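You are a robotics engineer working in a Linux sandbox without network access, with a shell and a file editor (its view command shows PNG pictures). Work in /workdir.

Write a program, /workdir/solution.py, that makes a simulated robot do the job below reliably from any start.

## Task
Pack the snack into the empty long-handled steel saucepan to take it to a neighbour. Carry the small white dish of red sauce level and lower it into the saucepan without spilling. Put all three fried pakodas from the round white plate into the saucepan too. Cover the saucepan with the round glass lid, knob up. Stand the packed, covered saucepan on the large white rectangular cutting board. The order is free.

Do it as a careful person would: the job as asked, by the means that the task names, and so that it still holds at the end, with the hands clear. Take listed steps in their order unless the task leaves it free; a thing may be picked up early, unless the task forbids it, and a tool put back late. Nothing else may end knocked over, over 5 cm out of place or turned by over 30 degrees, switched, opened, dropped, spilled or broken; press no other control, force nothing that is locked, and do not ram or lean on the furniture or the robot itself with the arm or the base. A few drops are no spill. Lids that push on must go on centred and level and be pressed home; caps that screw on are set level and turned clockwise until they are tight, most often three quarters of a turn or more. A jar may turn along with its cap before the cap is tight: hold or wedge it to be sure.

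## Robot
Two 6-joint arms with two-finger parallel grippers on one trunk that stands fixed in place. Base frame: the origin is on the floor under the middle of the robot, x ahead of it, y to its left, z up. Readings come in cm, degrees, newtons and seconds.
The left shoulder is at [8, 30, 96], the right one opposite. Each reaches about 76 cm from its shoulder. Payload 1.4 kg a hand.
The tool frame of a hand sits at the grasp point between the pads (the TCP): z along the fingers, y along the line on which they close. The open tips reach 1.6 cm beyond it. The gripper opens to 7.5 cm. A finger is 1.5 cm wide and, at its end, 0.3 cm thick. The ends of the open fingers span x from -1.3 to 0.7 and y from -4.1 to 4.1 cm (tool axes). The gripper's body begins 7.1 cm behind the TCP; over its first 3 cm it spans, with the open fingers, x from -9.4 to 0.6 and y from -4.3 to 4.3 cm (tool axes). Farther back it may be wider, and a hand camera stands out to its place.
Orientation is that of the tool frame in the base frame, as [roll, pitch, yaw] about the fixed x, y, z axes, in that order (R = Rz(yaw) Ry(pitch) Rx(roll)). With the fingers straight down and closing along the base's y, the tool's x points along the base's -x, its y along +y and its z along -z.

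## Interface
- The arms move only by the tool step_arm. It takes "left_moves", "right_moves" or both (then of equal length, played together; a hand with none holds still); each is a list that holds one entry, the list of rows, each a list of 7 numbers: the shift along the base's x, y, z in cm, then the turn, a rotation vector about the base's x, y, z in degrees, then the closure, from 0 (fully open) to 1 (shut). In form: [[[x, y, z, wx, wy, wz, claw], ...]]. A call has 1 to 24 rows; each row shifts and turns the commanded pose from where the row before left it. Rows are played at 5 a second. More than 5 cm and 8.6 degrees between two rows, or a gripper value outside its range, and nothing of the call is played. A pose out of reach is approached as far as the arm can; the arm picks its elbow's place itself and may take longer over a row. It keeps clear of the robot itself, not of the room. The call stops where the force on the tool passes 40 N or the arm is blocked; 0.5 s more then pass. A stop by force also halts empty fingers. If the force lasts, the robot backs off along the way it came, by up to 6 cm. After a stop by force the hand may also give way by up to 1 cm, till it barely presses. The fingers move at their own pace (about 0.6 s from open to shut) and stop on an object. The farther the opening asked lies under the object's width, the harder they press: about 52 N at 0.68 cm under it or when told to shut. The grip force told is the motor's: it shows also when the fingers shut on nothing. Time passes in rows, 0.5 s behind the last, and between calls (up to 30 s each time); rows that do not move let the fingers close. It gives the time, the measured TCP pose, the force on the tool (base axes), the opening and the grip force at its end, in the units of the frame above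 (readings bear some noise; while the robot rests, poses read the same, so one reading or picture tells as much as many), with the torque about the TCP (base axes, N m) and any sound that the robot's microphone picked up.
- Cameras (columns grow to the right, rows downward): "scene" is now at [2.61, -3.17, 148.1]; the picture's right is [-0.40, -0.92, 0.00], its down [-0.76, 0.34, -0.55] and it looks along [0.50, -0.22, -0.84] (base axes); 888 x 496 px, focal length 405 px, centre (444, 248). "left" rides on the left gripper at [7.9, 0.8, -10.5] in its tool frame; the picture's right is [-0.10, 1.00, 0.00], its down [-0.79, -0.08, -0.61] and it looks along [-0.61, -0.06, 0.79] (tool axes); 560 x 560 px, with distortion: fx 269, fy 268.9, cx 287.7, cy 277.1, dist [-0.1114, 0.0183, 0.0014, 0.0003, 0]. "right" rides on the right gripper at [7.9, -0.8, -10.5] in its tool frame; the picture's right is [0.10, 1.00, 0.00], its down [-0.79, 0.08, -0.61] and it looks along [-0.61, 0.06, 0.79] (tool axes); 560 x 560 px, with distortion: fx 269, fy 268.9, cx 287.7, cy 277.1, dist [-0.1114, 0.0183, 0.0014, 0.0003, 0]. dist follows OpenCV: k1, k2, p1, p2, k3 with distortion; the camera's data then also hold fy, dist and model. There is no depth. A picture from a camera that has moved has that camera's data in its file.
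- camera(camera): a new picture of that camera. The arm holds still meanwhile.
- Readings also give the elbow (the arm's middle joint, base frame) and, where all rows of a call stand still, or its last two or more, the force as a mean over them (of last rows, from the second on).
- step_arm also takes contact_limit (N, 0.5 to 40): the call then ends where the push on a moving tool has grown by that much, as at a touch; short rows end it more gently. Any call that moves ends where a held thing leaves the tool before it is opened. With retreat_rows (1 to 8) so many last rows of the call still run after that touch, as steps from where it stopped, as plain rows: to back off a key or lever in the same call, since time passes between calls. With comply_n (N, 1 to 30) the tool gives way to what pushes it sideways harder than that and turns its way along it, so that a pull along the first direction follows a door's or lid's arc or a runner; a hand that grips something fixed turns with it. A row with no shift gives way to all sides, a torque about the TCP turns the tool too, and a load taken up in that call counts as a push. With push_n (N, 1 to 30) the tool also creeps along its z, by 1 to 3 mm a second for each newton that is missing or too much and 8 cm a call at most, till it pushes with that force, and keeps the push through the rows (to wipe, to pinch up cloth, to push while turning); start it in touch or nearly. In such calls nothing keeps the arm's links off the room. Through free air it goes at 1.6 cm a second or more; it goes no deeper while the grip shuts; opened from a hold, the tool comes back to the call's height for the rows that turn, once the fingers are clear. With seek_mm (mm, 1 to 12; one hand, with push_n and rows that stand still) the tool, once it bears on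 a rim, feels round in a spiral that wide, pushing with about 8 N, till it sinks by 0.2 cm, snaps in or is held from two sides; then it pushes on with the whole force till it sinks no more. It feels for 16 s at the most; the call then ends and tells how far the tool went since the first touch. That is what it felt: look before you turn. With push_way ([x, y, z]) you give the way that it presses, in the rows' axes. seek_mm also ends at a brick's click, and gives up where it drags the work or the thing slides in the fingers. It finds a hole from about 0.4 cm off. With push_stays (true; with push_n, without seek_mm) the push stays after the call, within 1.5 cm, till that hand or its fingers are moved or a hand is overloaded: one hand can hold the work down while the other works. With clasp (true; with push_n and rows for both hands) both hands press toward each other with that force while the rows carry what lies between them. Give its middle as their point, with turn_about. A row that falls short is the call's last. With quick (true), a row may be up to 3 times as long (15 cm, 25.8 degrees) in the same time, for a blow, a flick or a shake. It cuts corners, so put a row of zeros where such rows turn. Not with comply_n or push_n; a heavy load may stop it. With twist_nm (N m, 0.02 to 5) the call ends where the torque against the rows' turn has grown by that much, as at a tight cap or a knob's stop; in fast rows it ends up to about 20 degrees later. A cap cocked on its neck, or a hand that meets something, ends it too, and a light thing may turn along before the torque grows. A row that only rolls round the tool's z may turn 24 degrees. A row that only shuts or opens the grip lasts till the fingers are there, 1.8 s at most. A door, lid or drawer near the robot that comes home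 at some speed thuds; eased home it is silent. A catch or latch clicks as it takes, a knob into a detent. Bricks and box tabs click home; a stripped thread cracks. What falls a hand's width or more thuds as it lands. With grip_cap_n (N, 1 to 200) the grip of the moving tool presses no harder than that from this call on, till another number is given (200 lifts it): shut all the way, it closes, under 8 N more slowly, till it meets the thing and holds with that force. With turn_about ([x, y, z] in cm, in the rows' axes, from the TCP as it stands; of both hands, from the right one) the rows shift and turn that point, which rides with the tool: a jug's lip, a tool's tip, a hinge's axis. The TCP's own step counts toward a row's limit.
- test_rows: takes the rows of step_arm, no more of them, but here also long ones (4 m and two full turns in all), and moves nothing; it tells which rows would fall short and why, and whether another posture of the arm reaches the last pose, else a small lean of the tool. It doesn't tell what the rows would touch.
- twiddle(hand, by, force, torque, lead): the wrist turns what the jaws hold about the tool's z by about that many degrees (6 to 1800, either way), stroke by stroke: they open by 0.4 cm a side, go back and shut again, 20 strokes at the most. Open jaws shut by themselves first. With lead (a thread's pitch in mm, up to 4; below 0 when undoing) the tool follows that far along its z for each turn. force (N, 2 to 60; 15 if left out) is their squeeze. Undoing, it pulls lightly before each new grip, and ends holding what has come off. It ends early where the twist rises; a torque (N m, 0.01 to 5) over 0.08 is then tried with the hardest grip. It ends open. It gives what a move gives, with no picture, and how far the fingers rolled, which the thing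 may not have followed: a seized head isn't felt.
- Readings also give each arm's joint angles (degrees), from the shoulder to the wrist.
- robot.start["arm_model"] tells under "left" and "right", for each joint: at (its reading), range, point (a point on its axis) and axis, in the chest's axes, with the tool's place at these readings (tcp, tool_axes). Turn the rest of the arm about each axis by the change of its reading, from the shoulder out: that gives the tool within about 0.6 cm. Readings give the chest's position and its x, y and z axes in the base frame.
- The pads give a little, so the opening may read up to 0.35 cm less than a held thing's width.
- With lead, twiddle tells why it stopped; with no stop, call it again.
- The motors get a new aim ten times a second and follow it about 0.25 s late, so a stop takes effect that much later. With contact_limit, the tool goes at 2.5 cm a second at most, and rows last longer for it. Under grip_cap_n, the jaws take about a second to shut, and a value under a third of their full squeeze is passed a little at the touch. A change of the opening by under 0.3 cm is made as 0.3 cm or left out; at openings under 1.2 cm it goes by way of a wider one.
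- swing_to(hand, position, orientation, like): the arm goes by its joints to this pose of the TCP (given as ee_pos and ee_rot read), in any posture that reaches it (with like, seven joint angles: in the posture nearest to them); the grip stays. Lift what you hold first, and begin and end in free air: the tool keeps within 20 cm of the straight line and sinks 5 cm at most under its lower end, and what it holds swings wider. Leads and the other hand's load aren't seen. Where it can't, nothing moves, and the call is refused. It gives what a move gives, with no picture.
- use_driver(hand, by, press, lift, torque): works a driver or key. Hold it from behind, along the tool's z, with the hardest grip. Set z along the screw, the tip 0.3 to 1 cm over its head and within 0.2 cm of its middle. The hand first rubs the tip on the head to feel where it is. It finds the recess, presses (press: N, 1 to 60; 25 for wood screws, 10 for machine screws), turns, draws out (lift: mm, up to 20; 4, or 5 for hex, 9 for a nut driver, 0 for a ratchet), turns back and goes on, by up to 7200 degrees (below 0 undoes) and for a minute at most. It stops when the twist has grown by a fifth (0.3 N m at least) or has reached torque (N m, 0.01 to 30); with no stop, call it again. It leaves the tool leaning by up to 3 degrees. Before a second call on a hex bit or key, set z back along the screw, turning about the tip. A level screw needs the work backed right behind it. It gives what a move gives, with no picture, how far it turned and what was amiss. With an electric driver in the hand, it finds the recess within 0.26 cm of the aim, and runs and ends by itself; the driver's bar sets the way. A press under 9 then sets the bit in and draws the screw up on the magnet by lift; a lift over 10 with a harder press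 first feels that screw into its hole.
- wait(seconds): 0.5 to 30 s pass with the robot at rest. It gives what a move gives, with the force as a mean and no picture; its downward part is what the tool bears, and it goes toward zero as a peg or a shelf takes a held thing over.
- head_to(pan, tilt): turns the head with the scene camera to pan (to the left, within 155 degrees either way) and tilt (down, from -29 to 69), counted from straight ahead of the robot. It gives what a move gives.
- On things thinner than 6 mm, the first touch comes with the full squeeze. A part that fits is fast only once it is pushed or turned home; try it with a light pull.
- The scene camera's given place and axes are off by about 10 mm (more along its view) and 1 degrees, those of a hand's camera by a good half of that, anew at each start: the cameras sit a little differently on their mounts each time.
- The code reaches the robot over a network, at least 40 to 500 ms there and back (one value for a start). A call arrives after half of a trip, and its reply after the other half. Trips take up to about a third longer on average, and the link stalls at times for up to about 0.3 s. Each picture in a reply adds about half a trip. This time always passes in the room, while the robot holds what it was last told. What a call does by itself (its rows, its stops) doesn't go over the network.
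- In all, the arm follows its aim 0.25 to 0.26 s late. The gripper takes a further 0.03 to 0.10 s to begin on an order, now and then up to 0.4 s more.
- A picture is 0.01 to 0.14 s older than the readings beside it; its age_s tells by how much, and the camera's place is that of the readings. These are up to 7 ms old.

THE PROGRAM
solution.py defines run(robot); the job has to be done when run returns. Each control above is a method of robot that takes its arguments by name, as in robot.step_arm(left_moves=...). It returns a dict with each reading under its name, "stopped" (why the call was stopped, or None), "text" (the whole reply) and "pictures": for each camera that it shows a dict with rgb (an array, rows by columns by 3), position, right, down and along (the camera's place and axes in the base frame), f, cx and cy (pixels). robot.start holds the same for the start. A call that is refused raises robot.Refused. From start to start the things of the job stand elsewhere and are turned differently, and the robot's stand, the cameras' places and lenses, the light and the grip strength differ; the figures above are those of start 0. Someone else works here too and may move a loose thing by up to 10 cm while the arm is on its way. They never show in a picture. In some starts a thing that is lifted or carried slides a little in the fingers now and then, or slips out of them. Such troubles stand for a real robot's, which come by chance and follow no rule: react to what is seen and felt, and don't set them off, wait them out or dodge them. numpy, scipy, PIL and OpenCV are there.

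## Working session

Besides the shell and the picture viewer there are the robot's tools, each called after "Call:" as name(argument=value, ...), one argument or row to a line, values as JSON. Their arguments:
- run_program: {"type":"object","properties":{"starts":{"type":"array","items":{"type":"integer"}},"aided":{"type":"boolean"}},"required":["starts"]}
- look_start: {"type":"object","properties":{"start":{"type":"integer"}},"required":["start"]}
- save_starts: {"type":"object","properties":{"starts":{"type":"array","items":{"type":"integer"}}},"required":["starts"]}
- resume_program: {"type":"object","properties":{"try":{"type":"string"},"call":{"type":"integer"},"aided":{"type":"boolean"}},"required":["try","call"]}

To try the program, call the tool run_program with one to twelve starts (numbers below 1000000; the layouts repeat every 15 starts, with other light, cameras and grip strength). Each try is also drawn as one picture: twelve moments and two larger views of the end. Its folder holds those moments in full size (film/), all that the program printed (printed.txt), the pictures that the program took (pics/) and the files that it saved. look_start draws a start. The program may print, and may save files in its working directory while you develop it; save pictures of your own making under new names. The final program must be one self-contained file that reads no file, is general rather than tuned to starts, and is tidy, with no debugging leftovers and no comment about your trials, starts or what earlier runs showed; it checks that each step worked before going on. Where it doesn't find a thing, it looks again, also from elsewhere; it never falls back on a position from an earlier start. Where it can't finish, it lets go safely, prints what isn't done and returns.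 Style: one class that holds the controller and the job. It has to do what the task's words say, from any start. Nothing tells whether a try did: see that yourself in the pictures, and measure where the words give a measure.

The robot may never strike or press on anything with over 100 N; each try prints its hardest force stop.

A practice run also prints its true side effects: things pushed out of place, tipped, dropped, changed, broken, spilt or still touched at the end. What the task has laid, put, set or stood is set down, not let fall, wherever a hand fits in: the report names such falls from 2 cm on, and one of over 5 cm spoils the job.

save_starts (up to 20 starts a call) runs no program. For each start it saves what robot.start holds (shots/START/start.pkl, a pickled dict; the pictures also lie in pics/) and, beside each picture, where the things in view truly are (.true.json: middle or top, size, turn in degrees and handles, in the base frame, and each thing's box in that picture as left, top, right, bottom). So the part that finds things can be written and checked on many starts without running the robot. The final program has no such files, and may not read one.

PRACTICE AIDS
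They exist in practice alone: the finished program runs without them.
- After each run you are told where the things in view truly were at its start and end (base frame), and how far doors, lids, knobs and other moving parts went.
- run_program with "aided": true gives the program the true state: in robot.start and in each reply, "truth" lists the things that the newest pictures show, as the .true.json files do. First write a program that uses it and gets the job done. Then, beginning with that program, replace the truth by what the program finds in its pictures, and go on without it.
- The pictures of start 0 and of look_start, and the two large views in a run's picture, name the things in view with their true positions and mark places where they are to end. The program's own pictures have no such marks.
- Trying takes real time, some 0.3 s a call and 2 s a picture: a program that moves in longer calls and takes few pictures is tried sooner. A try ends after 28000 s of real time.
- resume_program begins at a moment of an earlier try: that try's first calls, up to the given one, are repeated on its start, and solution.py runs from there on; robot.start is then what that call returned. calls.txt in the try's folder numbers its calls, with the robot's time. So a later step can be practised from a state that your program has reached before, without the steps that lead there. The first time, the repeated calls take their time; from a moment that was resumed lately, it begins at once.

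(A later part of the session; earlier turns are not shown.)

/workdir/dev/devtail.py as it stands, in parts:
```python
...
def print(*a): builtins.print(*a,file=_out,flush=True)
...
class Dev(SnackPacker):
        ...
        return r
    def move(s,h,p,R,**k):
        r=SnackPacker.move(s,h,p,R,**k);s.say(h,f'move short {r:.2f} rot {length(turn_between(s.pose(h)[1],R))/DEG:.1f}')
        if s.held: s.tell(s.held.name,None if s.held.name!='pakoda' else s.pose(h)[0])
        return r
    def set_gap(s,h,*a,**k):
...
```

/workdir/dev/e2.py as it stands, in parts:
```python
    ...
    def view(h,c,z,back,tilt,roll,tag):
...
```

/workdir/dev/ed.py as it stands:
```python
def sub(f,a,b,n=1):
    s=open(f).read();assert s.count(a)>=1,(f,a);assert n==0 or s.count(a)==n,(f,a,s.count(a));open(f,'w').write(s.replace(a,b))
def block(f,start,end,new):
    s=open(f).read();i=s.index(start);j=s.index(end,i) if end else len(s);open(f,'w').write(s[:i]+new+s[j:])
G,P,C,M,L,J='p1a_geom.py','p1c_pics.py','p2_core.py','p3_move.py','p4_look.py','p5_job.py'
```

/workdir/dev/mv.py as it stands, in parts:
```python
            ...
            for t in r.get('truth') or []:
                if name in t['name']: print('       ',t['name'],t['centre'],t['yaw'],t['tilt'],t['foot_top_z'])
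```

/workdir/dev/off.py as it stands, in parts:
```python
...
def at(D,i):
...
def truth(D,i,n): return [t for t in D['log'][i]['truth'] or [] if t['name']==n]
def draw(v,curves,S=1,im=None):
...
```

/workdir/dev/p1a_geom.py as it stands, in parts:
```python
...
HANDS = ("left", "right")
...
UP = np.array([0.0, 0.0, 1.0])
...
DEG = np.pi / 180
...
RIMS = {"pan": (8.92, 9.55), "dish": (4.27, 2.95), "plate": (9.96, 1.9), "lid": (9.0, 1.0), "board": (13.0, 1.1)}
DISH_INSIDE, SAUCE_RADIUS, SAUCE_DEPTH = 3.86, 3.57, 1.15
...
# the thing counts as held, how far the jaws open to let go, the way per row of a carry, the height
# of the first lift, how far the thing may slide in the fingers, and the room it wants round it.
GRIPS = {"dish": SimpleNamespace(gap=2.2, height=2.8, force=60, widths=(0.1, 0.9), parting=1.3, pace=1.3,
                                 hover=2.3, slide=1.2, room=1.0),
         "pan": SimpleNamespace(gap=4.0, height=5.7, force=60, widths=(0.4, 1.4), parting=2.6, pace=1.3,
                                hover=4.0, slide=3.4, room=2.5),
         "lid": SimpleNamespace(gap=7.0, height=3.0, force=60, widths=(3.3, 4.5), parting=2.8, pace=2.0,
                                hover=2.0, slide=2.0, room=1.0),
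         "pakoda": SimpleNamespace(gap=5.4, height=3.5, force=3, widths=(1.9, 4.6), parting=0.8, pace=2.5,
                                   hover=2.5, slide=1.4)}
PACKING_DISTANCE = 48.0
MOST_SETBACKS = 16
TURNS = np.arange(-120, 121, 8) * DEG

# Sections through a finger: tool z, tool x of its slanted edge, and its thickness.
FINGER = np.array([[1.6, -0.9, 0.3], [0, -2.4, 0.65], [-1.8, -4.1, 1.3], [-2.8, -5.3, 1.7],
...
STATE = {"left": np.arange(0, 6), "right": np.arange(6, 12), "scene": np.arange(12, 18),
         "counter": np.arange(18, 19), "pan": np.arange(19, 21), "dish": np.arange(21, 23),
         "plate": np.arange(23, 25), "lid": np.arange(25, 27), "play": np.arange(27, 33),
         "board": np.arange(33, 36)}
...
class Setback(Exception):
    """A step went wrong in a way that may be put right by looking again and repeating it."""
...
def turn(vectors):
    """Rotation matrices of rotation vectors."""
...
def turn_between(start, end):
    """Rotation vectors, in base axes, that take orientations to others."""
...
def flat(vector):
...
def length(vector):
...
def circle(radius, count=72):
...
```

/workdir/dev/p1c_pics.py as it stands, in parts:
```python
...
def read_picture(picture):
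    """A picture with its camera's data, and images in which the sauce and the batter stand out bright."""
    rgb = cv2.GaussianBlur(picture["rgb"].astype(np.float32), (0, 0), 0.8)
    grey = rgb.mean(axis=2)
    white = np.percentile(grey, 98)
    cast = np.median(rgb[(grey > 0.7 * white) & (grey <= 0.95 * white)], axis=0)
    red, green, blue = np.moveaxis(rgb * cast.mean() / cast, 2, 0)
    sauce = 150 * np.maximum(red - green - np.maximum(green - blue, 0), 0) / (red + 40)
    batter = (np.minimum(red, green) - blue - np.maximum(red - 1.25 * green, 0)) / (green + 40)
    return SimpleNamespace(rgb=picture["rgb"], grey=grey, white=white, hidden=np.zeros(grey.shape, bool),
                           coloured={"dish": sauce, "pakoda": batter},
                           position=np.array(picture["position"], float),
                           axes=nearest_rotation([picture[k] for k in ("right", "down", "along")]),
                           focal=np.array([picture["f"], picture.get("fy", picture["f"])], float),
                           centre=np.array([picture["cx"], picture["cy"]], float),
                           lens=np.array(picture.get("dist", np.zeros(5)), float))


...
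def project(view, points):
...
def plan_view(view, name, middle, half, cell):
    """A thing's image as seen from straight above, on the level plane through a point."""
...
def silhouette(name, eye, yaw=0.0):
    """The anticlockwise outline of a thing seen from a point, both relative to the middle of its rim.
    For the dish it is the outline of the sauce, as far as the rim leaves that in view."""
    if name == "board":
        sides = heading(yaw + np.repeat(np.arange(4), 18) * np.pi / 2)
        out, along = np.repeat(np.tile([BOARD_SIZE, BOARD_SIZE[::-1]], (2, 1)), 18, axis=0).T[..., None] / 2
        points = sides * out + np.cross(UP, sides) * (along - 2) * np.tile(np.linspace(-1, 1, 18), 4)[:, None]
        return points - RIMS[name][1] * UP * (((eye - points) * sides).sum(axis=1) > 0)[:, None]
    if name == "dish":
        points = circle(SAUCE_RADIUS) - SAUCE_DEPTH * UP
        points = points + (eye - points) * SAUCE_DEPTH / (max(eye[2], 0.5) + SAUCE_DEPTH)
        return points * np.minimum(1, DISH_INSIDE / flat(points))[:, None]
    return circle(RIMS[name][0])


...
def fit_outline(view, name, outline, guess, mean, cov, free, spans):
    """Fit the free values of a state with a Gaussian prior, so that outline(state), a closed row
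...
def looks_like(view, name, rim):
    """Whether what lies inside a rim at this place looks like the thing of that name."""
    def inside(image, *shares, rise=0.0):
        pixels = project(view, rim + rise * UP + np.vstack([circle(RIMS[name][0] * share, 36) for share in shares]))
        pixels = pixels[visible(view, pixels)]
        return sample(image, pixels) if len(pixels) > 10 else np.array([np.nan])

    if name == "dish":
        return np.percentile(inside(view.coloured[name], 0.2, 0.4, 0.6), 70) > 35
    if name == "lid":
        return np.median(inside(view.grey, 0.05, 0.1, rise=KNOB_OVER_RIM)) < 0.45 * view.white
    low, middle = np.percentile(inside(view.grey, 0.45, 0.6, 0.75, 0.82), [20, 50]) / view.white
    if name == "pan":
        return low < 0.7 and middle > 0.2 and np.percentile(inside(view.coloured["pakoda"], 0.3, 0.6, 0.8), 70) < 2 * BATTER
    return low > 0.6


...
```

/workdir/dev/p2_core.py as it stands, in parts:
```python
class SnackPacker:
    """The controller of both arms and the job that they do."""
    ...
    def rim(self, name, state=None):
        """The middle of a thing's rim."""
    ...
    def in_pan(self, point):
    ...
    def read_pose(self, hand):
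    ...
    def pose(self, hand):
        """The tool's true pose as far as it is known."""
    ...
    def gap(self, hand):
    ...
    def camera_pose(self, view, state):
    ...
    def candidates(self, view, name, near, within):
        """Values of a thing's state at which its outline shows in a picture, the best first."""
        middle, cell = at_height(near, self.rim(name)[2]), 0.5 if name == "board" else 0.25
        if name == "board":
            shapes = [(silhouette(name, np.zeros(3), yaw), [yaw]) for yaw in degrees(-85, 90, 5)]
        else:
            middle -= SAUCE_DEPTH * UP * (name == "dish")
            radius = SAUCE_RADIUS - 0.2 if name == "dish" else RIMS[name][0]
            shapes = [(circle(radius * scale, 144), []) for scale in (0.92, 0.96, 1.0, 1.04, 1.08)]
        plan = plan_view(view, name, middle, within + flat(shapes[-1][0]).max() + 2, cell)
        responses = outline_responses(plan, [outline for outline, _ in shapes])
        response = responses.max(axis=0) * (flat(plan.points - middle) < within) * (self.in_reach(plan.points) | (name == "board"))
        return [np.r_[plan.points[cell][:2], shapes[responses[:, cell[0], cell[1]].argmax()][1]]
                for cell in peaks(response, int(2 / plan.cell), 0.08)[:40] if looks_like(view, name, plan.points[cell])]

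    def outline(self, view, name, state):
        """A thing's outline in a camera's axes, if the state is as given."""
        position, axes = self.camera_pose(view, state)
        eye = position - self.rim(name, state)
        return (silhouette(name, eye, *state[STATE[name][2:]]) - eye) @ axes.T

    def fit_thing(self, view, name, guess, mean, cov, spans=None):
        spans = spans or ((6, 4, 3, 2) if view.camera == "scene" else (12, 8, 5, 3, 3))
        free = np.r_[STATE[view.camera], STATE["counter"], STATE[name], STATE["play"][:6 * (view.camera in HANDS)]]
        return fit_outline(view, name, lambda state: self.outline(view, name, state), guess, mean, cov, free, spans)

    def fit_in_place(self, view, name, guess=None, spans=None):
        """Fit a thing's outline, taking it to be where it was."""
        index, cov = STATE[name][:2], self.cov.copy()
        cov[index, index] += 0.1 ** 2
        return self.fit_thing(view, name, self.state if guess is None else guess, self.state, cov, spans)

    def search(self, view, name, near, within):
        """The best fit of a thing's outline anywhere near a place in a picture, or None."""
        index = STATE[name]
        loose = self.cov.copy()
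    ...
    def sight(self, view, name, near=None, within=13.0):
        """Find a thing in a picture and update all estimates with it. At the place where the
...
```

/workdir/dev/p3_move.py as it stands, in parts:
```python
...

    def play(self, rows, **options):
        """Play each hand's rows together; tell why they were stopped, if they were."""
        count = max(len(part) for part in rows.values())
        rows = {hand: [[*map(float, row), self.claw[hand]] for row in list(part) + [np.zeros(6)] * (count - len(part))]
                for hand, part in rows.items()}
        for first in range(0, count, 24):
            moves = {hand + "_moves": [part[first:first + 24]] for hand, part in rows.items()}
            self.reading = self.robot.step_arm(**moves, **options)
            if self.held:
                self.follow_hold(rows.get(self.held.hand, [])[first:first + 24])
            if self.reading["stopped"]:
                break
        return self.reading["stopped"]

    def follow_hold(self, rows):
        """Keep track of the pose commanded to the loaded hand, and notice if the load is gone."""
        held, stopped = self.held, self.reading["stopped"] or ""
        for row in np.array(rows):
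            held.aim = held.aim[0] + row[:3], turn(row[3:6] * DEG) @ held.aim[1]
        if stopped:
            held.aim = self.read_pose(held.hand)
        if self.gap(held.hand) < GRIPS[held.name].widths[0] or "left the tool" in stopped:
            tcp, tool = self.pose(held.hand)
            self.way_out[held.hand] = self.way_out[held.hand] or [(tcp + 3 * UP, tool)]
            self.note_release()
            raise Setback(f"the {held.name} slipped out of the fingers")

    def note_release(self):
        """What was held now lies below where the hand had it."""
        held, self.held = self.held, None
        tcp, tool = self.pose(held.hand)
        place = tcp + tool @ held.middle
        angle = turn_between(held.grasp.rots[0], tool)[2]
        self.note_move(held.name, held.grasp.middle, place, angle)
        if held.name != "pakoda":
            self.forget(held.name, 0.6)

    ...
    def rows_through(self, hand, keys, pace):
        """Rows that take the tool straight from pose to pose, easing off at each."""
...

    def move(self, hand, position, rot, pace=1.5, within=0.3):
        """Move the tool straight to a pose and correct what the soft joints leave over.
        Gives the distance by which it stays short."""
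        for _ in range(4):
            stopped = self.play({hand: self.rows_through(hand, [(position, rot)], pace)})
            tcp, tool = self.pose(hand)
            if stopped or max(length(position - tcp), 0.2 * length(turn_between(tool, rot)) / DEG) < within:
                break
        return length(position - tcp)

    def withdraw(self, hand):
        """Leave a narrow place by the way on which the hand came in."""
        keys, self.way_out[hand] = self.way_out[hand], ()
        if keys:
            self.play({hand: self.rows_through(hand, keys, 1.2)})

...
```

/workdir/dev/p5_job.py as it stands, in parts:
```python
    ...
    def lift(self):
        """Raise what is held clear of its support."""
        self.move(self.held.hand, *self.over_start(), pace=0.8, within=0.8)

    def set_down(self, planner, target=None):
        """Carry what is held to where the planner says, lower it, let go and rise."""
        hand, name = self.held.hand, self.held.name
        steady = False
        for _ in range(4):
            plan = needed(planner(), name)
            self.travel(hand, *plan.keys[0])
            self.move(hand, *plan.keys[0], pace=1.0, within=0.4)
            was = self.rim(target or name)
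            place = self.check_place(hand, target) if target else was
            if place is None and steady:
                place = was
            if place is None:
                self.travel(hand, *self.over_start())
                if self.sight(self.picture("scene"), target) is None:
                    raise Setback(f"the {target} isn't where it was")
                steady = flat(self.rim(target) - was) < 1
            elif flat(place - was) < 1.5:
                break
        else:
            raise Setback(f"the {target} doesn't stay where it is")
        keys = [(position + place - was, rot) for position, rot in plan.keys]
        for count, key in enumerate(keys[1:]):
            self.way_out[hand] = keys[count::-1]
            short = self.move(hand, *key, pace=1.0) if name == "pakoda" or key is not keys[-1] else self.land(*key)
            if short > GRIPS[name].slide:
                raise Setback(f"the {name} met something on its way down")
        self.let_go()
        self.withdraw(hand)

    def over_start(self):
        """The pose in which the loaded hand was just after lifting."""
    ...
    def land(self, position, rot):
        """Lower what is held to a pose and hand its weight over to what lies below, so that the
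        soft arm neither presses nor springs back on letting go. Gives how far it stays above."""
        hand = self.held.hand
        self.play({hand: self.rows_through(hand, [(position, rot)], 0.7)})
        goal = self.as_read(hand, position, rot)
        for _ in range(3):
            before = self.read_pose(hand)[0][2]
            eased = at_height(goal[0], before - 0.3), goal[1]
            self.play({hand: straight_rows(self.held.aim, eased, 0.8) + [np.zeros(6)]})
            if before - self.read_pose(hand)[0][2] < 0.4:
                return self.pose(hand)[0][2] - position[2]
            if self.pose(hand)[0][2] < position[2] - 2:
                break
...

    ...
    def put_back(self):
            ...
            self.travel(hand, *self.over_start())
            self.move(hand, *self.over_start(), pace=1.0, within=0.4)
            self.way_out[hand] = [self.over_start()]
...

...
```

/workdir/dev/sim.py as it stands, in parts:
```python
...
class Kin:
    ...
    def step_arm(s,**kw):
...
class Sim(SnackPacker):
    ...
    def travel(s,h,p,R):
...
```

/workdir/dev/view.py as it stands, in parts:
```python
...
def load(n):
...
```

```bash
cd /workdir/dev; cat > e.py <<'EOF'
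from ed import *
block(M,'    def play(','    def note_release','''    def play(self, rows, **options):
        """Play each hand's rows together; tell why they were stopped, if they were."""
        count = max(len(part) for part in rows.values())
        rows = {hand: [[*map(float, row), self.claw[hand]] for row in list(part) + [np.zeros(6)] * (count - len(part))]
                for hand, part in rows.items()}
        for first in range(0, count, 24):
            moves = {hand + "_moves": [part[first:first + 24]] for hand, part in rows.items()}
            self.reading = self.robot.step_arm(**moves, **options)
            stopped = self.reading["stopped"] or ""
            if self.held:
                self.follow_hold(rows.get(self.held.hand, [])[first:first + 24], stopped)
            if stopped:
                break
        return stopped

    def follow_hold(self, rows, stopped):
        """Keep track of the pose commanded to the loaded hand, and notice if the load is gone.
        A load that only shifts in the fingers stops the arm just as one that falls out."""
        held, grip = self.held, GRIPS[self.held.name]
        for row in np.array(rows):
            held.aim = held.aim[0] + row[:3], turn(row[3:6] * DEG) @ held.aim[1]
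        if stopped:
            held.aim = self.read_pose(held.hand)
        if SHIFTED in stopped and self.gap(held.hand) > grip.widths[0]:
            self.set_gap(held.hand, 0, grip.force)
            held.width = self.gap(held.hand)
        if self.gap(held.hand) < grip.widths[0]:
            tcp, tool = self.pose(held.hand)
            self.way_out[held.hand] = self.way_out[held.hand] or [(tcp + 3 * UP, tool)]
            self.note_release()
            raise Setback(f"the {held.name} slipped out of the fingers")

''')
block(M,'    def move(','    def withdraw','''    def move(self, hand, position, rot, pace=1.5, within=0.3):
        """Move the tool straight to a pose and correct what the soft joints leave over. A loaded
        arm that stalls below the pose tries again. Gives the distance by which it stays short."""
        corrected = 0.0
        for count in range(8):
            stopped = self.play({hand: self.rows_through(hand, [(position, rot)], pace)})
            tcp, tool = self.pose(hand)
            miss = max(length(position - tcp), 0.2 * length(turn_between(tool, rot)) / DEG)
            corrected += miss
            harmless = SHIFTED in stopped or (STALLED in stopped and self.held and tcp[2] < position[2])
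            if miss < within or (stopped and not harmless) or (count > 2 and corrected > 3):
                break
        return length(position - tcp)

''')
sub(M,'''        if stopped:
            raise Setback(f"the {hand} hand was stopped on its way: {stopped}")
''','''        if SHIFTED in stopped:
            self.travel(hand, position, rot)
        elif stopped:
            raise Setback(f"the {hand} hand was stopped on its way: {stopped}")
''')
sub(G,'MOST_SETBACKS = 16\n','MOST_SETBACKS = 16\n# Words by which a stop tells that a load moved in the fingers, or that the arm stalled.\nSHIFTED, STALLED = "left the tool", "blocked"\n')
sub(G,'''# of the first lift, how far the thing may slide in the fingers, and the room it wants round it.''','''# of the first lift, how closely the loaded arm is steered, how far the thing may slide in the
# fingers, and the room it wants round it.''')
sub(G,'hover=2.3, slide=1.2','hover=2.3, within=0.4, slide=1.2')
sub(G,'hover=4.0, slide=3.4','hover=4.0, within=1.0, slide=3.4')
sub(G,'hover=2.0, slide=2.0','hover=2.0, within=0.3, slide=2.0')
sub(G,'hover=2.5, slide=1.4','hover=2.5, within=0.4, slide=1.4')
sub(J,'''        self.move(self.held.hand, *self.over_start(), pace=0.8, within=0.8)
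''','''        name, grip = self.held.name, GRIPS[self.held.name]
        if self.move(self.held.hand, *self.over_start(), pace=0.8, within=grip.within + 0.4) > 0.6 * grip.hover:
            raise Setback(f"the {name} doesn't come up")
''')
sub(J,'self.move(hand, *plan.keys[0], pace=1.0, within=0.4)','self.move(hand, *plan.keys[0], pace=1.0, within=grip.within)')
sub(J,'''        hand, name = self.held.hand, self.held.name
        steady = False
''','''        hand, name = self.held.hand, self.held.name
        grip, steady = GRIPS[name], False
''')
sub(J,'''            short = self.move(hand, *key, pace=1.0) if name == "pakoda" or key is not keys[-1] else self.land(*key)
            if short > GRIPS[name].slide:
''','''            landing = key is keys[-1] and name != "pakoda"
            short = self.land(*key) if landing else self.move(hand, *key, pace=1.0, within=min(grip.within, 0.3))
            if short > grip.slide:
''')
sub(J,'self.move(hand, *self.over_start(), pace=1.0, within=0.4)','self.move(hand, *self.over_start(), pace=1.0, within=GRIPS[self.held.name].within)')
EOF
python3 e.py; grep -h "STOP" /workdir/runs/01[34]_start*/out.txt | sed 's/STOP [0-9]*//; s/row [0-9]*//' | sort | uniq -c
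```

```text
     29     stopped in  (left hand): the held thing left the tool; the commanded pose is now the measured one
      5     stopped in  (right hand): the arm was blocked; the commanded pose is now the measured one
```

```bash
cd /workdir/dev; cat > e.py <<'EOF'
from ed import *
sub(J,'''            landing = key is keys[-1] and name != "pakoda"
            short = self.land(*key) if landing else self.move(hand, *key, pace=1.0, within=min(grip.within, 0.3))
''','''            short = self.move(hand, *key, pace=1.0) if name == "pakoda" or key is not keys[-1] else self.land(*key)
''')
sub(J,'''        self.play({hand: self.rows_through(hand, [(position, rot)], 0.7)})
''','''        for _ in range(3):
            if SHIFTED not in self.play({hand: self.rows_through(hand, [(position, rot)], 0.7)}):
                break
''')
EOF
python3 e.py; cd /workdir; grep -n "pic \(3[6-9]\|4[0-9]\) " runs/014_start28/out.txt | cut -c1-120; python3 dev/sheet.py 4 - 0.7 14:28:36,38,39,40,41,43,44,45
```

```text
140:  pic 36 [138 289.1s] left attempt/pack_dish/take/lift
143:  pic 37 [142 295.0s] left attempt/pack_dish/take/lift
147:  pic 38 [146 304.9s] scene attempt/recover/survey
156:  pic 39 [148 312.3s] left attempt/pack_dish/take/look_at
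159:  pic 40 [152 320.0s] left attempt/pack_dish/take/check_place
165:  pic 41 [161 338.0s] scene attempt/recover/survey
174:  pic 42 [163 345.4s] left attempt/pack_dish/take/look_at
176:  pic 43 [165 349.9s] left attempt/pack_dish/take/look_at
178:  pic 44 [167 353.9s] left attempt/pack_dish/take/look_at
181:  pic 45 [169 359.5s] scene attempt/recover/survey
190:  pic 46 [171 367.1s] left attempt/pack_dish/take/look_at
192:  pic 47 [173 371.4s] left attempt/pack_dish/take/look_at
194:  pic 48 [175 375.5s] left attempt/pack_dish/take/look_at
197:  pic 49 [177 381.1s] scene attempt/recover/survey
```

View /workdir/pics/v.png

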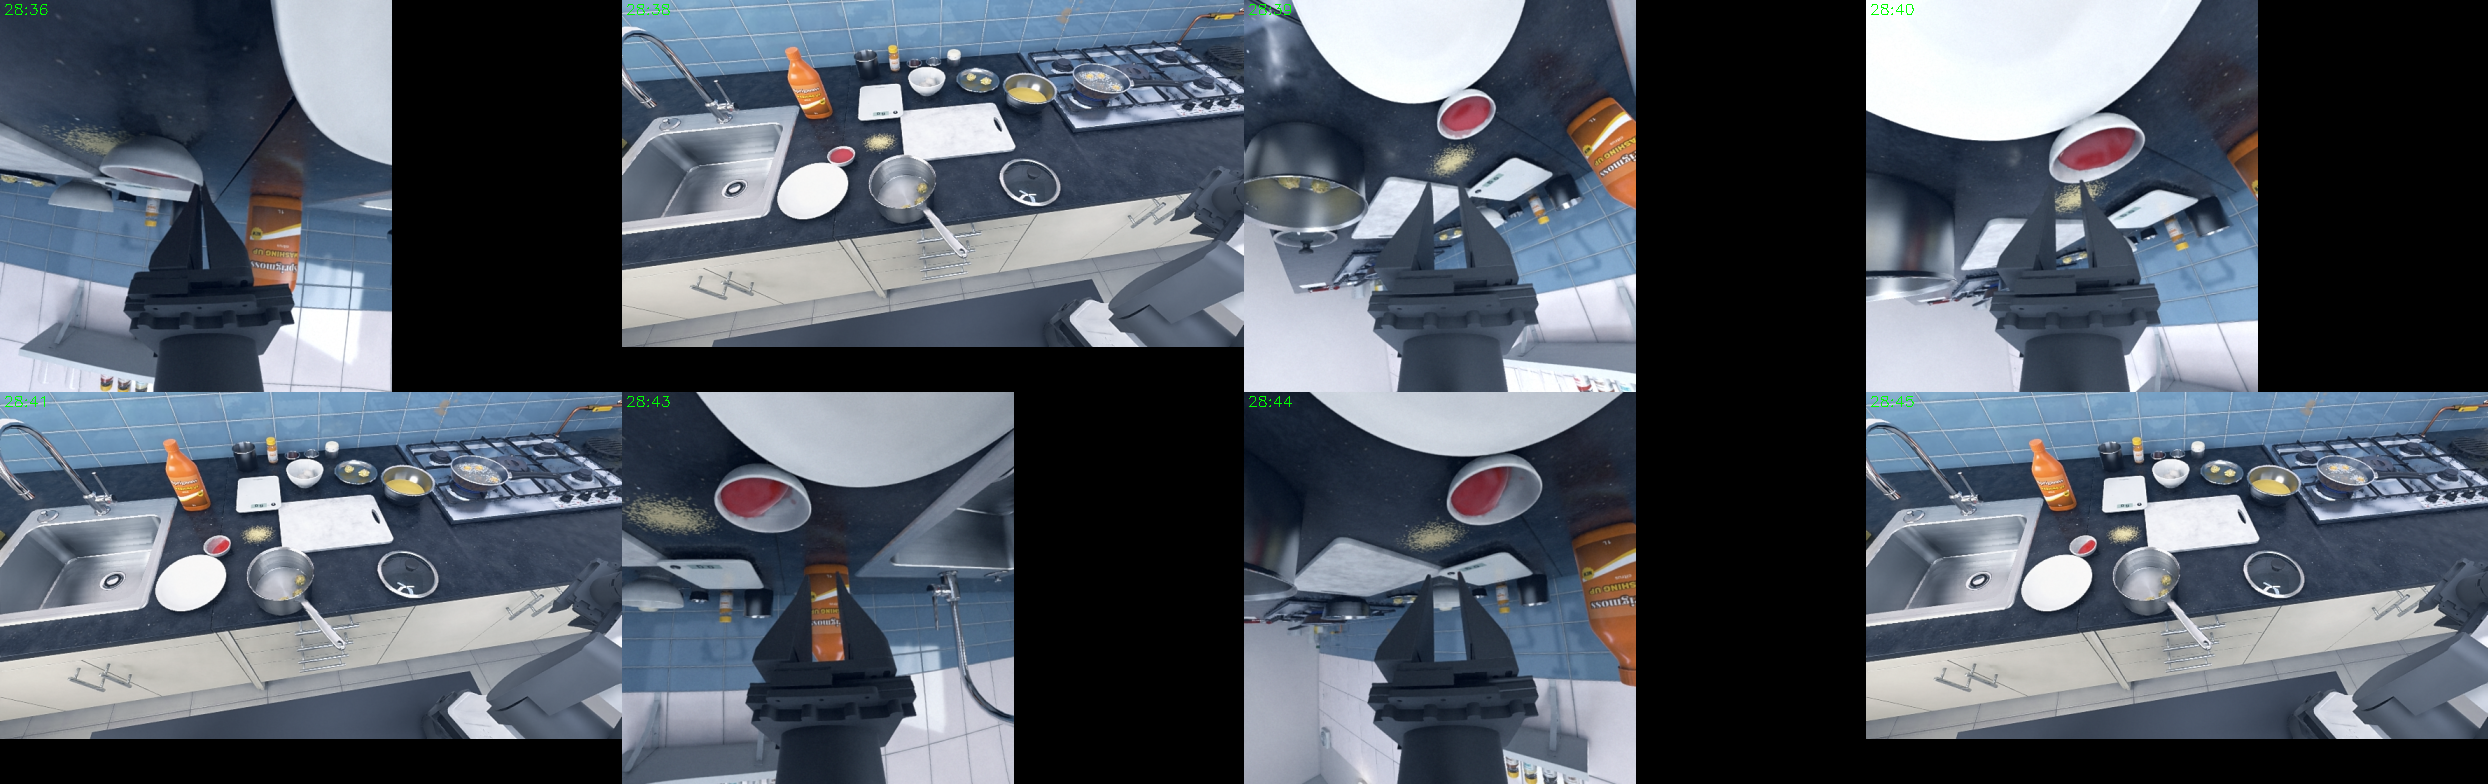

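```bash
cd /workdir/dev; cat > t_ring.py <<'EOF'
from off import *
import copy
S=[]
for d in sorted(glob.glob('/workdir/runs/014_start*')+glob.glob('/workdir/runs/013_start*')):
    D=pickle.load(open(d+'/log.pkl','rb'))
    for i,e in enumerate(D['log']):
        if e['cam']=='left' and 'pack_dish' in e['tag'] and 'lift' not in e['tag'] and 'set_down' not in e['tag']:
            b,v=at(D,i);t=truth(D,i,'dip dish');b.robot=None
            S.append((d.split('/')[-1],i,e['tag'].split('/')[-1],b,v,t))
print(len(S))
pickle.dump([(n,i,tag,{k:x for k,x in vars(b).items()},v,t) for n,i,tag,b,v,t in S],open('ring.pkl','wb'))
EOF
time python3 t_ring.py; ls -la ring.pkl
```

```text
133
-rw-r--r-- 1 agent agent 820006946 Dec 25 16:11 ring.pkl
real	0m24.777s
user	0m12.442s
sys	0m9.513s
```

```bash
cd /workdir/dev; cat > e.py <<'EOF'
from ed import *
sub(P,'coloured={"dish": sauce, "pakoda": batter}','coloured={"sauce": sauce, "pakoda": batter}')
sub(P,'''    """The anticlockwise outline of a thing seen from a point, both relative to the middle of its rim.
    For the dish it is the outline of the sauce, as far as the rim leaves that in view."""''','''    """The outline of a thing seen from a point, both relative to the middle of its rim, with the
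    brighter side to its left. The sauce shows as far as the rim of the dish leaves it in view."""''')
sub(P,'''    if name == "dish":
        points = circle(SAUCE_RADIUS)''','''    if name == "dish":
        return np.vstack([circle(RIMS[name][0], 48), circle(DISH_INSIDE, 48)[::-1]])
    if name == "sauce":
        points = circle(SAUCE_RADIUS)''')
sub(P,'inside(view.coloured[name], 0.2, 0.4, 0.6)','inside(view.coloured["sauce"], 0.2, 0.4, 0.6)')
sub(C,'plan = plan_view(view, name, middle,','plan = plan_view(view, "sauce" if name == "dish" else name, middle,')
block(C,'    def outline(','    def fit_in_place','''    def fit_thing(self, view, name, guess, mean, cov, spans=None):
        """Fit a thing's outline. From the head the rim of the dish is too thin to go by."""
        shape = "sauce" if name == "dish" and view.camera == "scene" else name

        def outline(state):
            position, axes = self.camera_pose(view, state)
            eye = position - self.rim(name, state)
            return (silhouette(shape, eye, *state[STATE[name][2:]]) - eye) @ axes.T

        spans = spans or ((6, 4, 3, 2) if view.camera == "scene" else (12, 8, 5, 3, 3))
        free = np.r_[STATE[view.camera], STATE["counter"], STATE[name], STATE["play"][:6 * (view.camera in HANDS)]]
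        return fit_outline(view, shape, outline, guess, mean, cov, free, spans)

''')
EOF
cp p1c_pics.py /tmp/p1c_pre.py; cp p2_core.py /tmp/p2_pre.py; python3 e.py; grep -n "self.outline" p*.py
cat > t_ring2.py <<'EOF'
from off import *
import copy
S=pickle.load(open('ring.pkl','rb'))
old={};exec(open('p1a_geom.py').read()+open('/tmp/p1c_pre.py').read()+open('/tmp/p2_pre.py').read(),old)
def run(cls,d,v):
    b=cls.__new__(cls);vars(b).update({k:(x if k in('mount','arm') else copy.deepcopy(x)) for k,x in d.items()});v=copy.copy(v)
    v.coloured={**v.coloured,'sauce':v.coloured['dish']} if cls is not SnackPacker else {'sauce':v.coloured['dish'],'pakoda':v.coloured['pakoda']}
    if b.in_pan(b.rim('dish')): b.sight(v,'pan')
    r=b.sight(v,'dish');f=b.fit_in_place(v,'dish',spans=(3,3))
    return r,f.support,f.match,v.position,b.in_pan(b.rim('dish'))
for n,i,tag,d,v,t in S:
    if tag=='look_into_pan' and not t: continue
    a=run(old['SnackPacker'],d,v);c=run(SnackPacker,d,v)
    T=np.array(t[0]['centre']) if t else None
    f=lambda r: 'NONE' if r[0] is None else f'{(r[0]-T)[:2]} z{r[0][2]:.2f}'
    dd=None if a[0] is None or c[0] is None else c[0]-a[0]
    flag=dd is None or flat(dd)>0.12 or abs(dd[2])>0.15 or c[1]<0.6
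    if flag or len(sys.argv)>1: print(n[1:3],n[9:],i,tag[:7],'PAN' if a[4] else '',f(a),f'{a[1]:.2f}/{a[2]:.2f} | {c[1]:.2f}/{c[2]:.2f}','d',dd)
EOF
python3 t_ring2.py 2>&1 | cut -c1-140
```

```text
14 0 39 look_at  [-1.15 -0.11] z90.70 0.96/0.96 | 0.60/0.60 d [-0.03  0.13  0.12]
14 0 40 check_p  [-1.13  0.2 ] z90.73 1.00/1.00 | 0.53/0.57 d [0.01 0.11 0.07]
14 0 44 look_in PAN [-0.69 -0.07] z90.15 0.93/0.93 | 0.56/0.56 d [ 0.13 -0.07  0.01]
14 16 47 look_at  [ 1.03 -0.77] z90.65 1.00/1.00 | 0.60/0.60 d [ 0.07 -0.02 -0.15]
14 16 48 check_p  [ 0.98 -0.49] z90.54 1.00/1.00 | 0.58/0.62 d [0.01 0.09 0.02]
14 16 52 look_in PAN [ 0.79 -0.92] z90.08 0.94/0.94 | 0.50/0.50 d [0.03 0.07 0.14]
14 18 35 look_at  [-0.23 -0.64] z90.24 1.00/1.00 | 0.79/0.79 d [-0.14  0.12  0.12]
14 18 40 look_at  [-0.12 -0.55] z90.35 1.00/1.00 | 0.73/0.73 d [-0.18  0.15  0.38]
14 18 41 check_p  [ 0.04 -0.45] z90.28 1.00/1.00 | 0.59/0.63 d [-0.27  0.3   0.44]
14 18 45 look_in PAN [-0.25 -0.53] z90.32 1.00/1.00 | 0.42/0.42 d None
14 19 43 look_at  [ 0.34 -0.47] z90.21 0.88/0.88 | 0.60/0.60 d [-0.12  0.12  0.28]
14 19 44 check_p  [ 0.44 -0.36] z90.26 0.90/0.90 | 0.56/0.61 d [-0.08  0.09  0.16]
14 19 48 look_in PAN [ 0.15 -0.5 ] z90.23 0.79/0.79 | 0.36/0.36 d None
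14 2 34 look_at  [ 0.13 -0.19] z90.35 0.99/0.99 | 0.70/0.70 d [-0.18  0.08  0.4 ]
14 2 35 check_p  [ 0.16 -0.17] z90.53 0.76/0.79 | 0.33/0.36 d [-0.03 -0.08  0.  ]
14 2 39 look_in PAN [ 0.3  -0.08] z90.17 0.89/0.89 | 0.66/0.66 d [ 0.09 -0.15  0.01]
14 21 34 look_at  [0.73 0.74] z90.08 1.00/1.00 | 0.83/0.83 d [-0.12  0.13  0.1 ]
14 21 35 check_p  [0.51 0.57] z90.18 1.00/1.00 | 0.69/0.73 d [-0.07  0.11  0.07]
14 21 39 look_in PAN [0.72 0.36] z90.10 0.97/0.97 | 0.48/0.48 d [-0.31 -0.03  0.12]
14 22 44 check_p  [-0.97  0.18] z90.71 1.00/1.00 | 0.56/0.59 d [-0.04  0.13  0.08]
14 22 48 look_in PAN [-0.85  0.3 ] z90.29 0.47/0.47 | 0.25/0.25 d [0. 0. 0.]
14 24 40 check_p  [ 0.04 -0.34] z90.51 0.88/0.90 | 0.52/0.57 d [-0.16  0.15  0.34]
14 24 44 look_in PAN [-0.19 -0.43] z90.33 0.94/0.94 | 0.54/0.54 d None
14 25 43 look_at  [1.42 0.04] z90.07 0.99/0.99 | 0.64/0.64 d [-0.16  0.11  0.41]
14 25 44 check_p  [1.46 0.16] z90.15 1.00/1.00 | 0.39/0.41 d None
14 25 48 look_in PAN [1.67 0.39] z89.85 0.85/0.85 | 0.22/0.22 d [0.15 0.05 0.2 ]
14 28 39 look_at  [0.2  0.01] z89.83 0.58/0.58 | 0.16/0.16 d [0.21 0.61 0.04]
14 28 40 check_p  [ 0.97 -0.23] z89.69 0.62/0.62 | 0.12/0.13 d None
14 28 42 look_at  NONE 0.42/0.42 | 0.84/0.92 d None
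14 28 43 look_at  NONE 0.38/0.38 | 0.69/0.69 d None
14 28 44 look_at  NONE 0.33/0.33 | 0.71/0.71 d None
14 28 46 look_at  NONE 0.35/0.35 | 0.77/0.82 d None
14 28 47 look_at  NONE 0.35/0.35 | 0.70/0.70 d None
14 28 48 look_at  NONE 0.32/0.32 | 0.76/0.76 d None
14 28 50 look_at  NONE 0.35/0.35 | 0.83/0.91 d None
14 28 51 look_at  NONE 0.33/0.33 | 0.73/0.73 d None
14 28 52 look_at  NONE 0.32/0.32 | 0.78/0.78 d None
14 28 54 look_at  NONE 0.35/0.35 | 0.79/0.85 d None
14 28 55 look_at  NONE 0.35/0.35 | 0.72/0.72 d None
14 28 56 look_at  NONE 0.32/0.32 | 0.77/0.77 d None
14 28 58 look_at  NONE 0.33/0.33 | 0.81/0.88 d None
14 28 59 look_at  NONE 0.35/0.35 | 0.71/0.71 d None
14 28 60 look_at  NONE 0.32/0.32 | 0.74/0.74 d None
14 28 62 look_at  NONE 0.35/0.35 | 0.78/0.85 d None
14 28 63 look_at  NONE 0.35/0.35 | 0.71/0.71 d None
14 28 64 look_at  NONE 0.32/0.32 | 0.73/0.73 d None
14 28 66 look_at  NONE 0.33/0.33 | 0.77/0.82 d None
14 28 67 look_at  NONE 0.35/0.35 | 0.71/0.71 d None
14 28 68 look_at  NONE 0.32/0.32 | 0.72/0.72 d None
14 28 70 look_at  NONE 0.35/0.35 | 0.81/0.89 d None
14 28 71 look_at  NONE 0.35/0.35 | 0.71/0.71 d None
14 28 72 look_at  NONE 0.32/0.32 | 0.76/0.76 d None
14 28 74 look_at  NONE 0.35/0.35 | 0.80/0.88 d None
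14 28 75 look_at  NONE 0.35/0.35 | 0.71/0.71 d None
14 28 76 look_at  NONE 0.32/0.32 | 0.75/0.75 d None
14 28 78 look_at  NONE 0.35/0.35 | 0.80/0.86 d None
14 28 79 look_at  NONE 0.33/0.33 | 0.72/0.72 d None
14 28 80 look_at  NONE 0.32/0.32 | 0.72/0.72 d None
14 28 82 look_at  NONE 0.35/0.35 | 0.76/0.83 d None
14 28 83 look_at  NONE 0.33/0.33 | 0.69/0.69 d None
14 28 84 look_at  NONE 0.32/0.32 | 0.75/0.75 d None
14 28 86 look_at  NONE 0.35/0.35 | 0.82/0.90 d None
14 28 87 look_at  NONE 0.33/0.33 | 0.70/0.70 d None
14 28 88 look_at  NONE 0.33/0.33 | 0.76/0.76 d None
14 28 90 look_at  NONE 0.35/0.35 | 0.76/0.81 d None
14 28 91 look_at  NONE 0.35/0.35 | 0.71/0.71 d None
14 28 92 look_at  NONE 0.32/0.32 | 0.74/0.74 d None
14 28 94 look_at  NONE 0.35/0.35 | 0.75/0.82 d None
14 28 95 look_at  NONE 0.35/0.35 | 0.71/0.71 d None
14 28 96 look_at  NONE 0.32/0.32 | 0.77/0.77 d None
14 29 44 look_at  NONE 0.10/0.10 | 0.11/0.11 d None
14 29 45 look_at  NONE 0.38/0.38 | 0.22/0.22 d None
14 29 46 look_at  NONE 0.31/0.31 | 0.19/0.19 d None
14 29 48 look_at  NONE 0.10/0.10 | 0.08/0.09 d None
14 29 49 look_at  NONE 0.32/0.32 | 0.27/0.27 d None
14 29 50 look_at  NONE 0.10/0.10 | 0.18/0.18 d None
14 29 52 look_at  NONE 0.08/0.08 | 0.10/0.10 d None
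14 29 53 look_at  NONE 0.36/0.36 | 0.24/0.24 d None
14 29 54 look_at  NONE 0.11/0.11 | 0.17/0.17 d None
14 29 56 look_at  NONE 0.11/0.11 | 0.12/0.12 d None
14 29 57 look_at  NONE 0.36/0.36 | 0.25/0.25 d None
14 29 58 look_at  NONE 0.10/0.10 | 0.18/0.18 d None
14 29 60 look_at  NONE 0.11/0.11 | 0.09/0.09 d None
14 29 61 look_at  NONE 0.35/0.35 | 0.25/0.25 d None
14 29 62 look_at  NONE 0.10/0.10 | 0.16/0.16 d None
14 29 64 look_at  NONE 0.11/0.11 | 0.11/0.12 d None
14 29 65 look_at  NONE 0.40/0.40 | 0.26/0.26 d None
14 29 66 look_at  NONE 0.08/0.08 | 0.14/0.14 d None
14 29 68 look_at  NONE 0.10/0.10 | 0.09/0.09 d None
14 29 69 look_at  NONE 0.35/0.35 | 0.26/0.26 d None
14 29 70 look_at  NONE 0.08/0.08 | 0.17/0.17 d None
14 29 72 look_at  NONE 0.10/0.10 | 0.09/0.09 d None
14 29 73 look_at  NONE 0.35/0.35 | 0.22/0.22 d None
14 29 74 look_at  NONE 0.10/0.10 | 0.17/0.17 d None
14 29 76 look_at  NONE 0.10/0.10 | 0.11/0.11 d None
14 29 77 look_at  NONE 0.38/0.38 | 0.25/0.25 d None
14 29 78 look_at  NONE 0.10/0.10 | 0.18/0.18 d None
14 29 80 look_at  NONE 0.11/0.11 | 0.09/0.09 d None
14 29 81 look_at  NONE 0.40/0.40 | 0.25/0.25 d None
14 29 82 look_at  NONE 0.10/0.10 | 0.18/0.18 d None
14 29 84 look_at  NONE 0.08/0.08 | 0.12/0.13 d None
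14 29 85 look_at  NONE 0.35/0.35 | 0.21/0.21 d None
14 29 86 look_at  NONE 0.10/0.10 | 0.16/0.16 d None
14 29 88 look_at  NONE 0.10/0.10 | 0.07/0.07 d None
14 29 89 look_at  NONE 0.33/0.33 | 0.25/0.25 d None
14 29 90 look_at  NONE 0.10/0.10 | 0.16/0.16 d None
14 29 92 look_at  NONE 0.11/0.11 | 0.11/0.11 d None
14 29 93 look_at  NONE 0.38/0.38 | 0.22/0.22 d None
14 29 94 look_at  NONE 0.08/0.08 | 0.17/0.17 d None
```

```bash
cd /workdir/dev; cp /tmp/p1c_pre.py p1c_pics.py; cp /tmp/p2_pre.py p2_core.py; cat > t_ring3.py <<'EOF'
from off import *
import copy
S=pickle.load(open('ring.pkl','rb'))
S=[s for s in S if not(s[0][9:] in('28','29') and s[1]>48)]
pickle.dump(S,open('ring.pkl','wb'))
ims=[]
for n,i,tag,d,v,t in S:
    if (n[9:],i) in [('28',39),('28',40),('28',43),('29',44),('29',45),('29',46),('18',41),('25',44),('0',40),('2',35),('18',45),('25',48)]:
        b=SnackPacker.__new__(SnackPacker);vars(b).update(d)
        if b.in_pan(b.rim('dish')): b.sight(v,'pan')
        b.sight(v,'dish')
        c=project(v,b.rim('dish')).astype(int);c=np.clip(c,100,459)
        im=draw(v,[project(v,b.rim('dish')+circle(4.27,24))],S=2)[::-1,::-1]
        im=np.ascontiguousarray(im[2*c[1]-160:2*c[1]+160,2*c[0]-200:2*c[0]+200][::-1,::-1]);cv2.putText(im,f'{n[9:]}:{i}',(3,14),0,0.5,(0,255,0),1);ims.append(im)
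        print(n,i,t[0]['centre'],t[0]['tilt'],t[0]['foot_top_z'],v.position)
out=np.vstack([np.hstack(ims[k:k+4]) for k in (0,4,8)]);cv2.imwrite('/workdir/pics/v.png',out[...,::-1])
EOF
python3 t_ring3.py
```

```text
014_start0 40 [51.7, 21.5, 89.1] 0 [87.6, 90.6] [39.6  29.71 99.19]
014_start18 41 [50.9, 22.0, 89.1] 0 [87.6, 90.6] [ 39.19  29.59 100.17]
014_start18 45 [43.4, -3.8, 89.0] 0 [87.5, 90.5] [ 38.87   8.29 106.38]
014_start2 35 [56.0, 26.9, 89.1] 0 [87.6, 90.6] [44.53 22.86 99.56]
014_start25 44 [51.8, 26.5, 89.1] 0 [87.6, 90.6] [41.59 23.17 99.63]
014_start25 48 [49.0, 5.5, 89.0] 0 [87.5, 90.5] [ 43.93  13.84 106.61]
014_start28 39 [62.7, 19.0, 88.8] 7 [86.7, 90.9] [ 45.67  29.79 110.05]
014_start28 40 [62.7, 19.0, 88.8] 7 [86.7, 90.9] [51.14 27.24 99.7 ]
014_start28 43 [64.0, 19.7, 88.5] 0 [87.0, 90.0] [ 48.28  22.44 100.69]
014_start29 44 [63.3, 19.8, 88.8] 7 [86.6, 91.0] [ 49.26  27.77 101.65]
014_start29 45 [63.3, 19.8, 88.8] 7 [86.6, 91.0] [50.88 21.78 98.84]
014_start29 46 [63.3, 19.8, 88.8] 7 [86.6, 91.0] [51.28 24.33 98.75]
```

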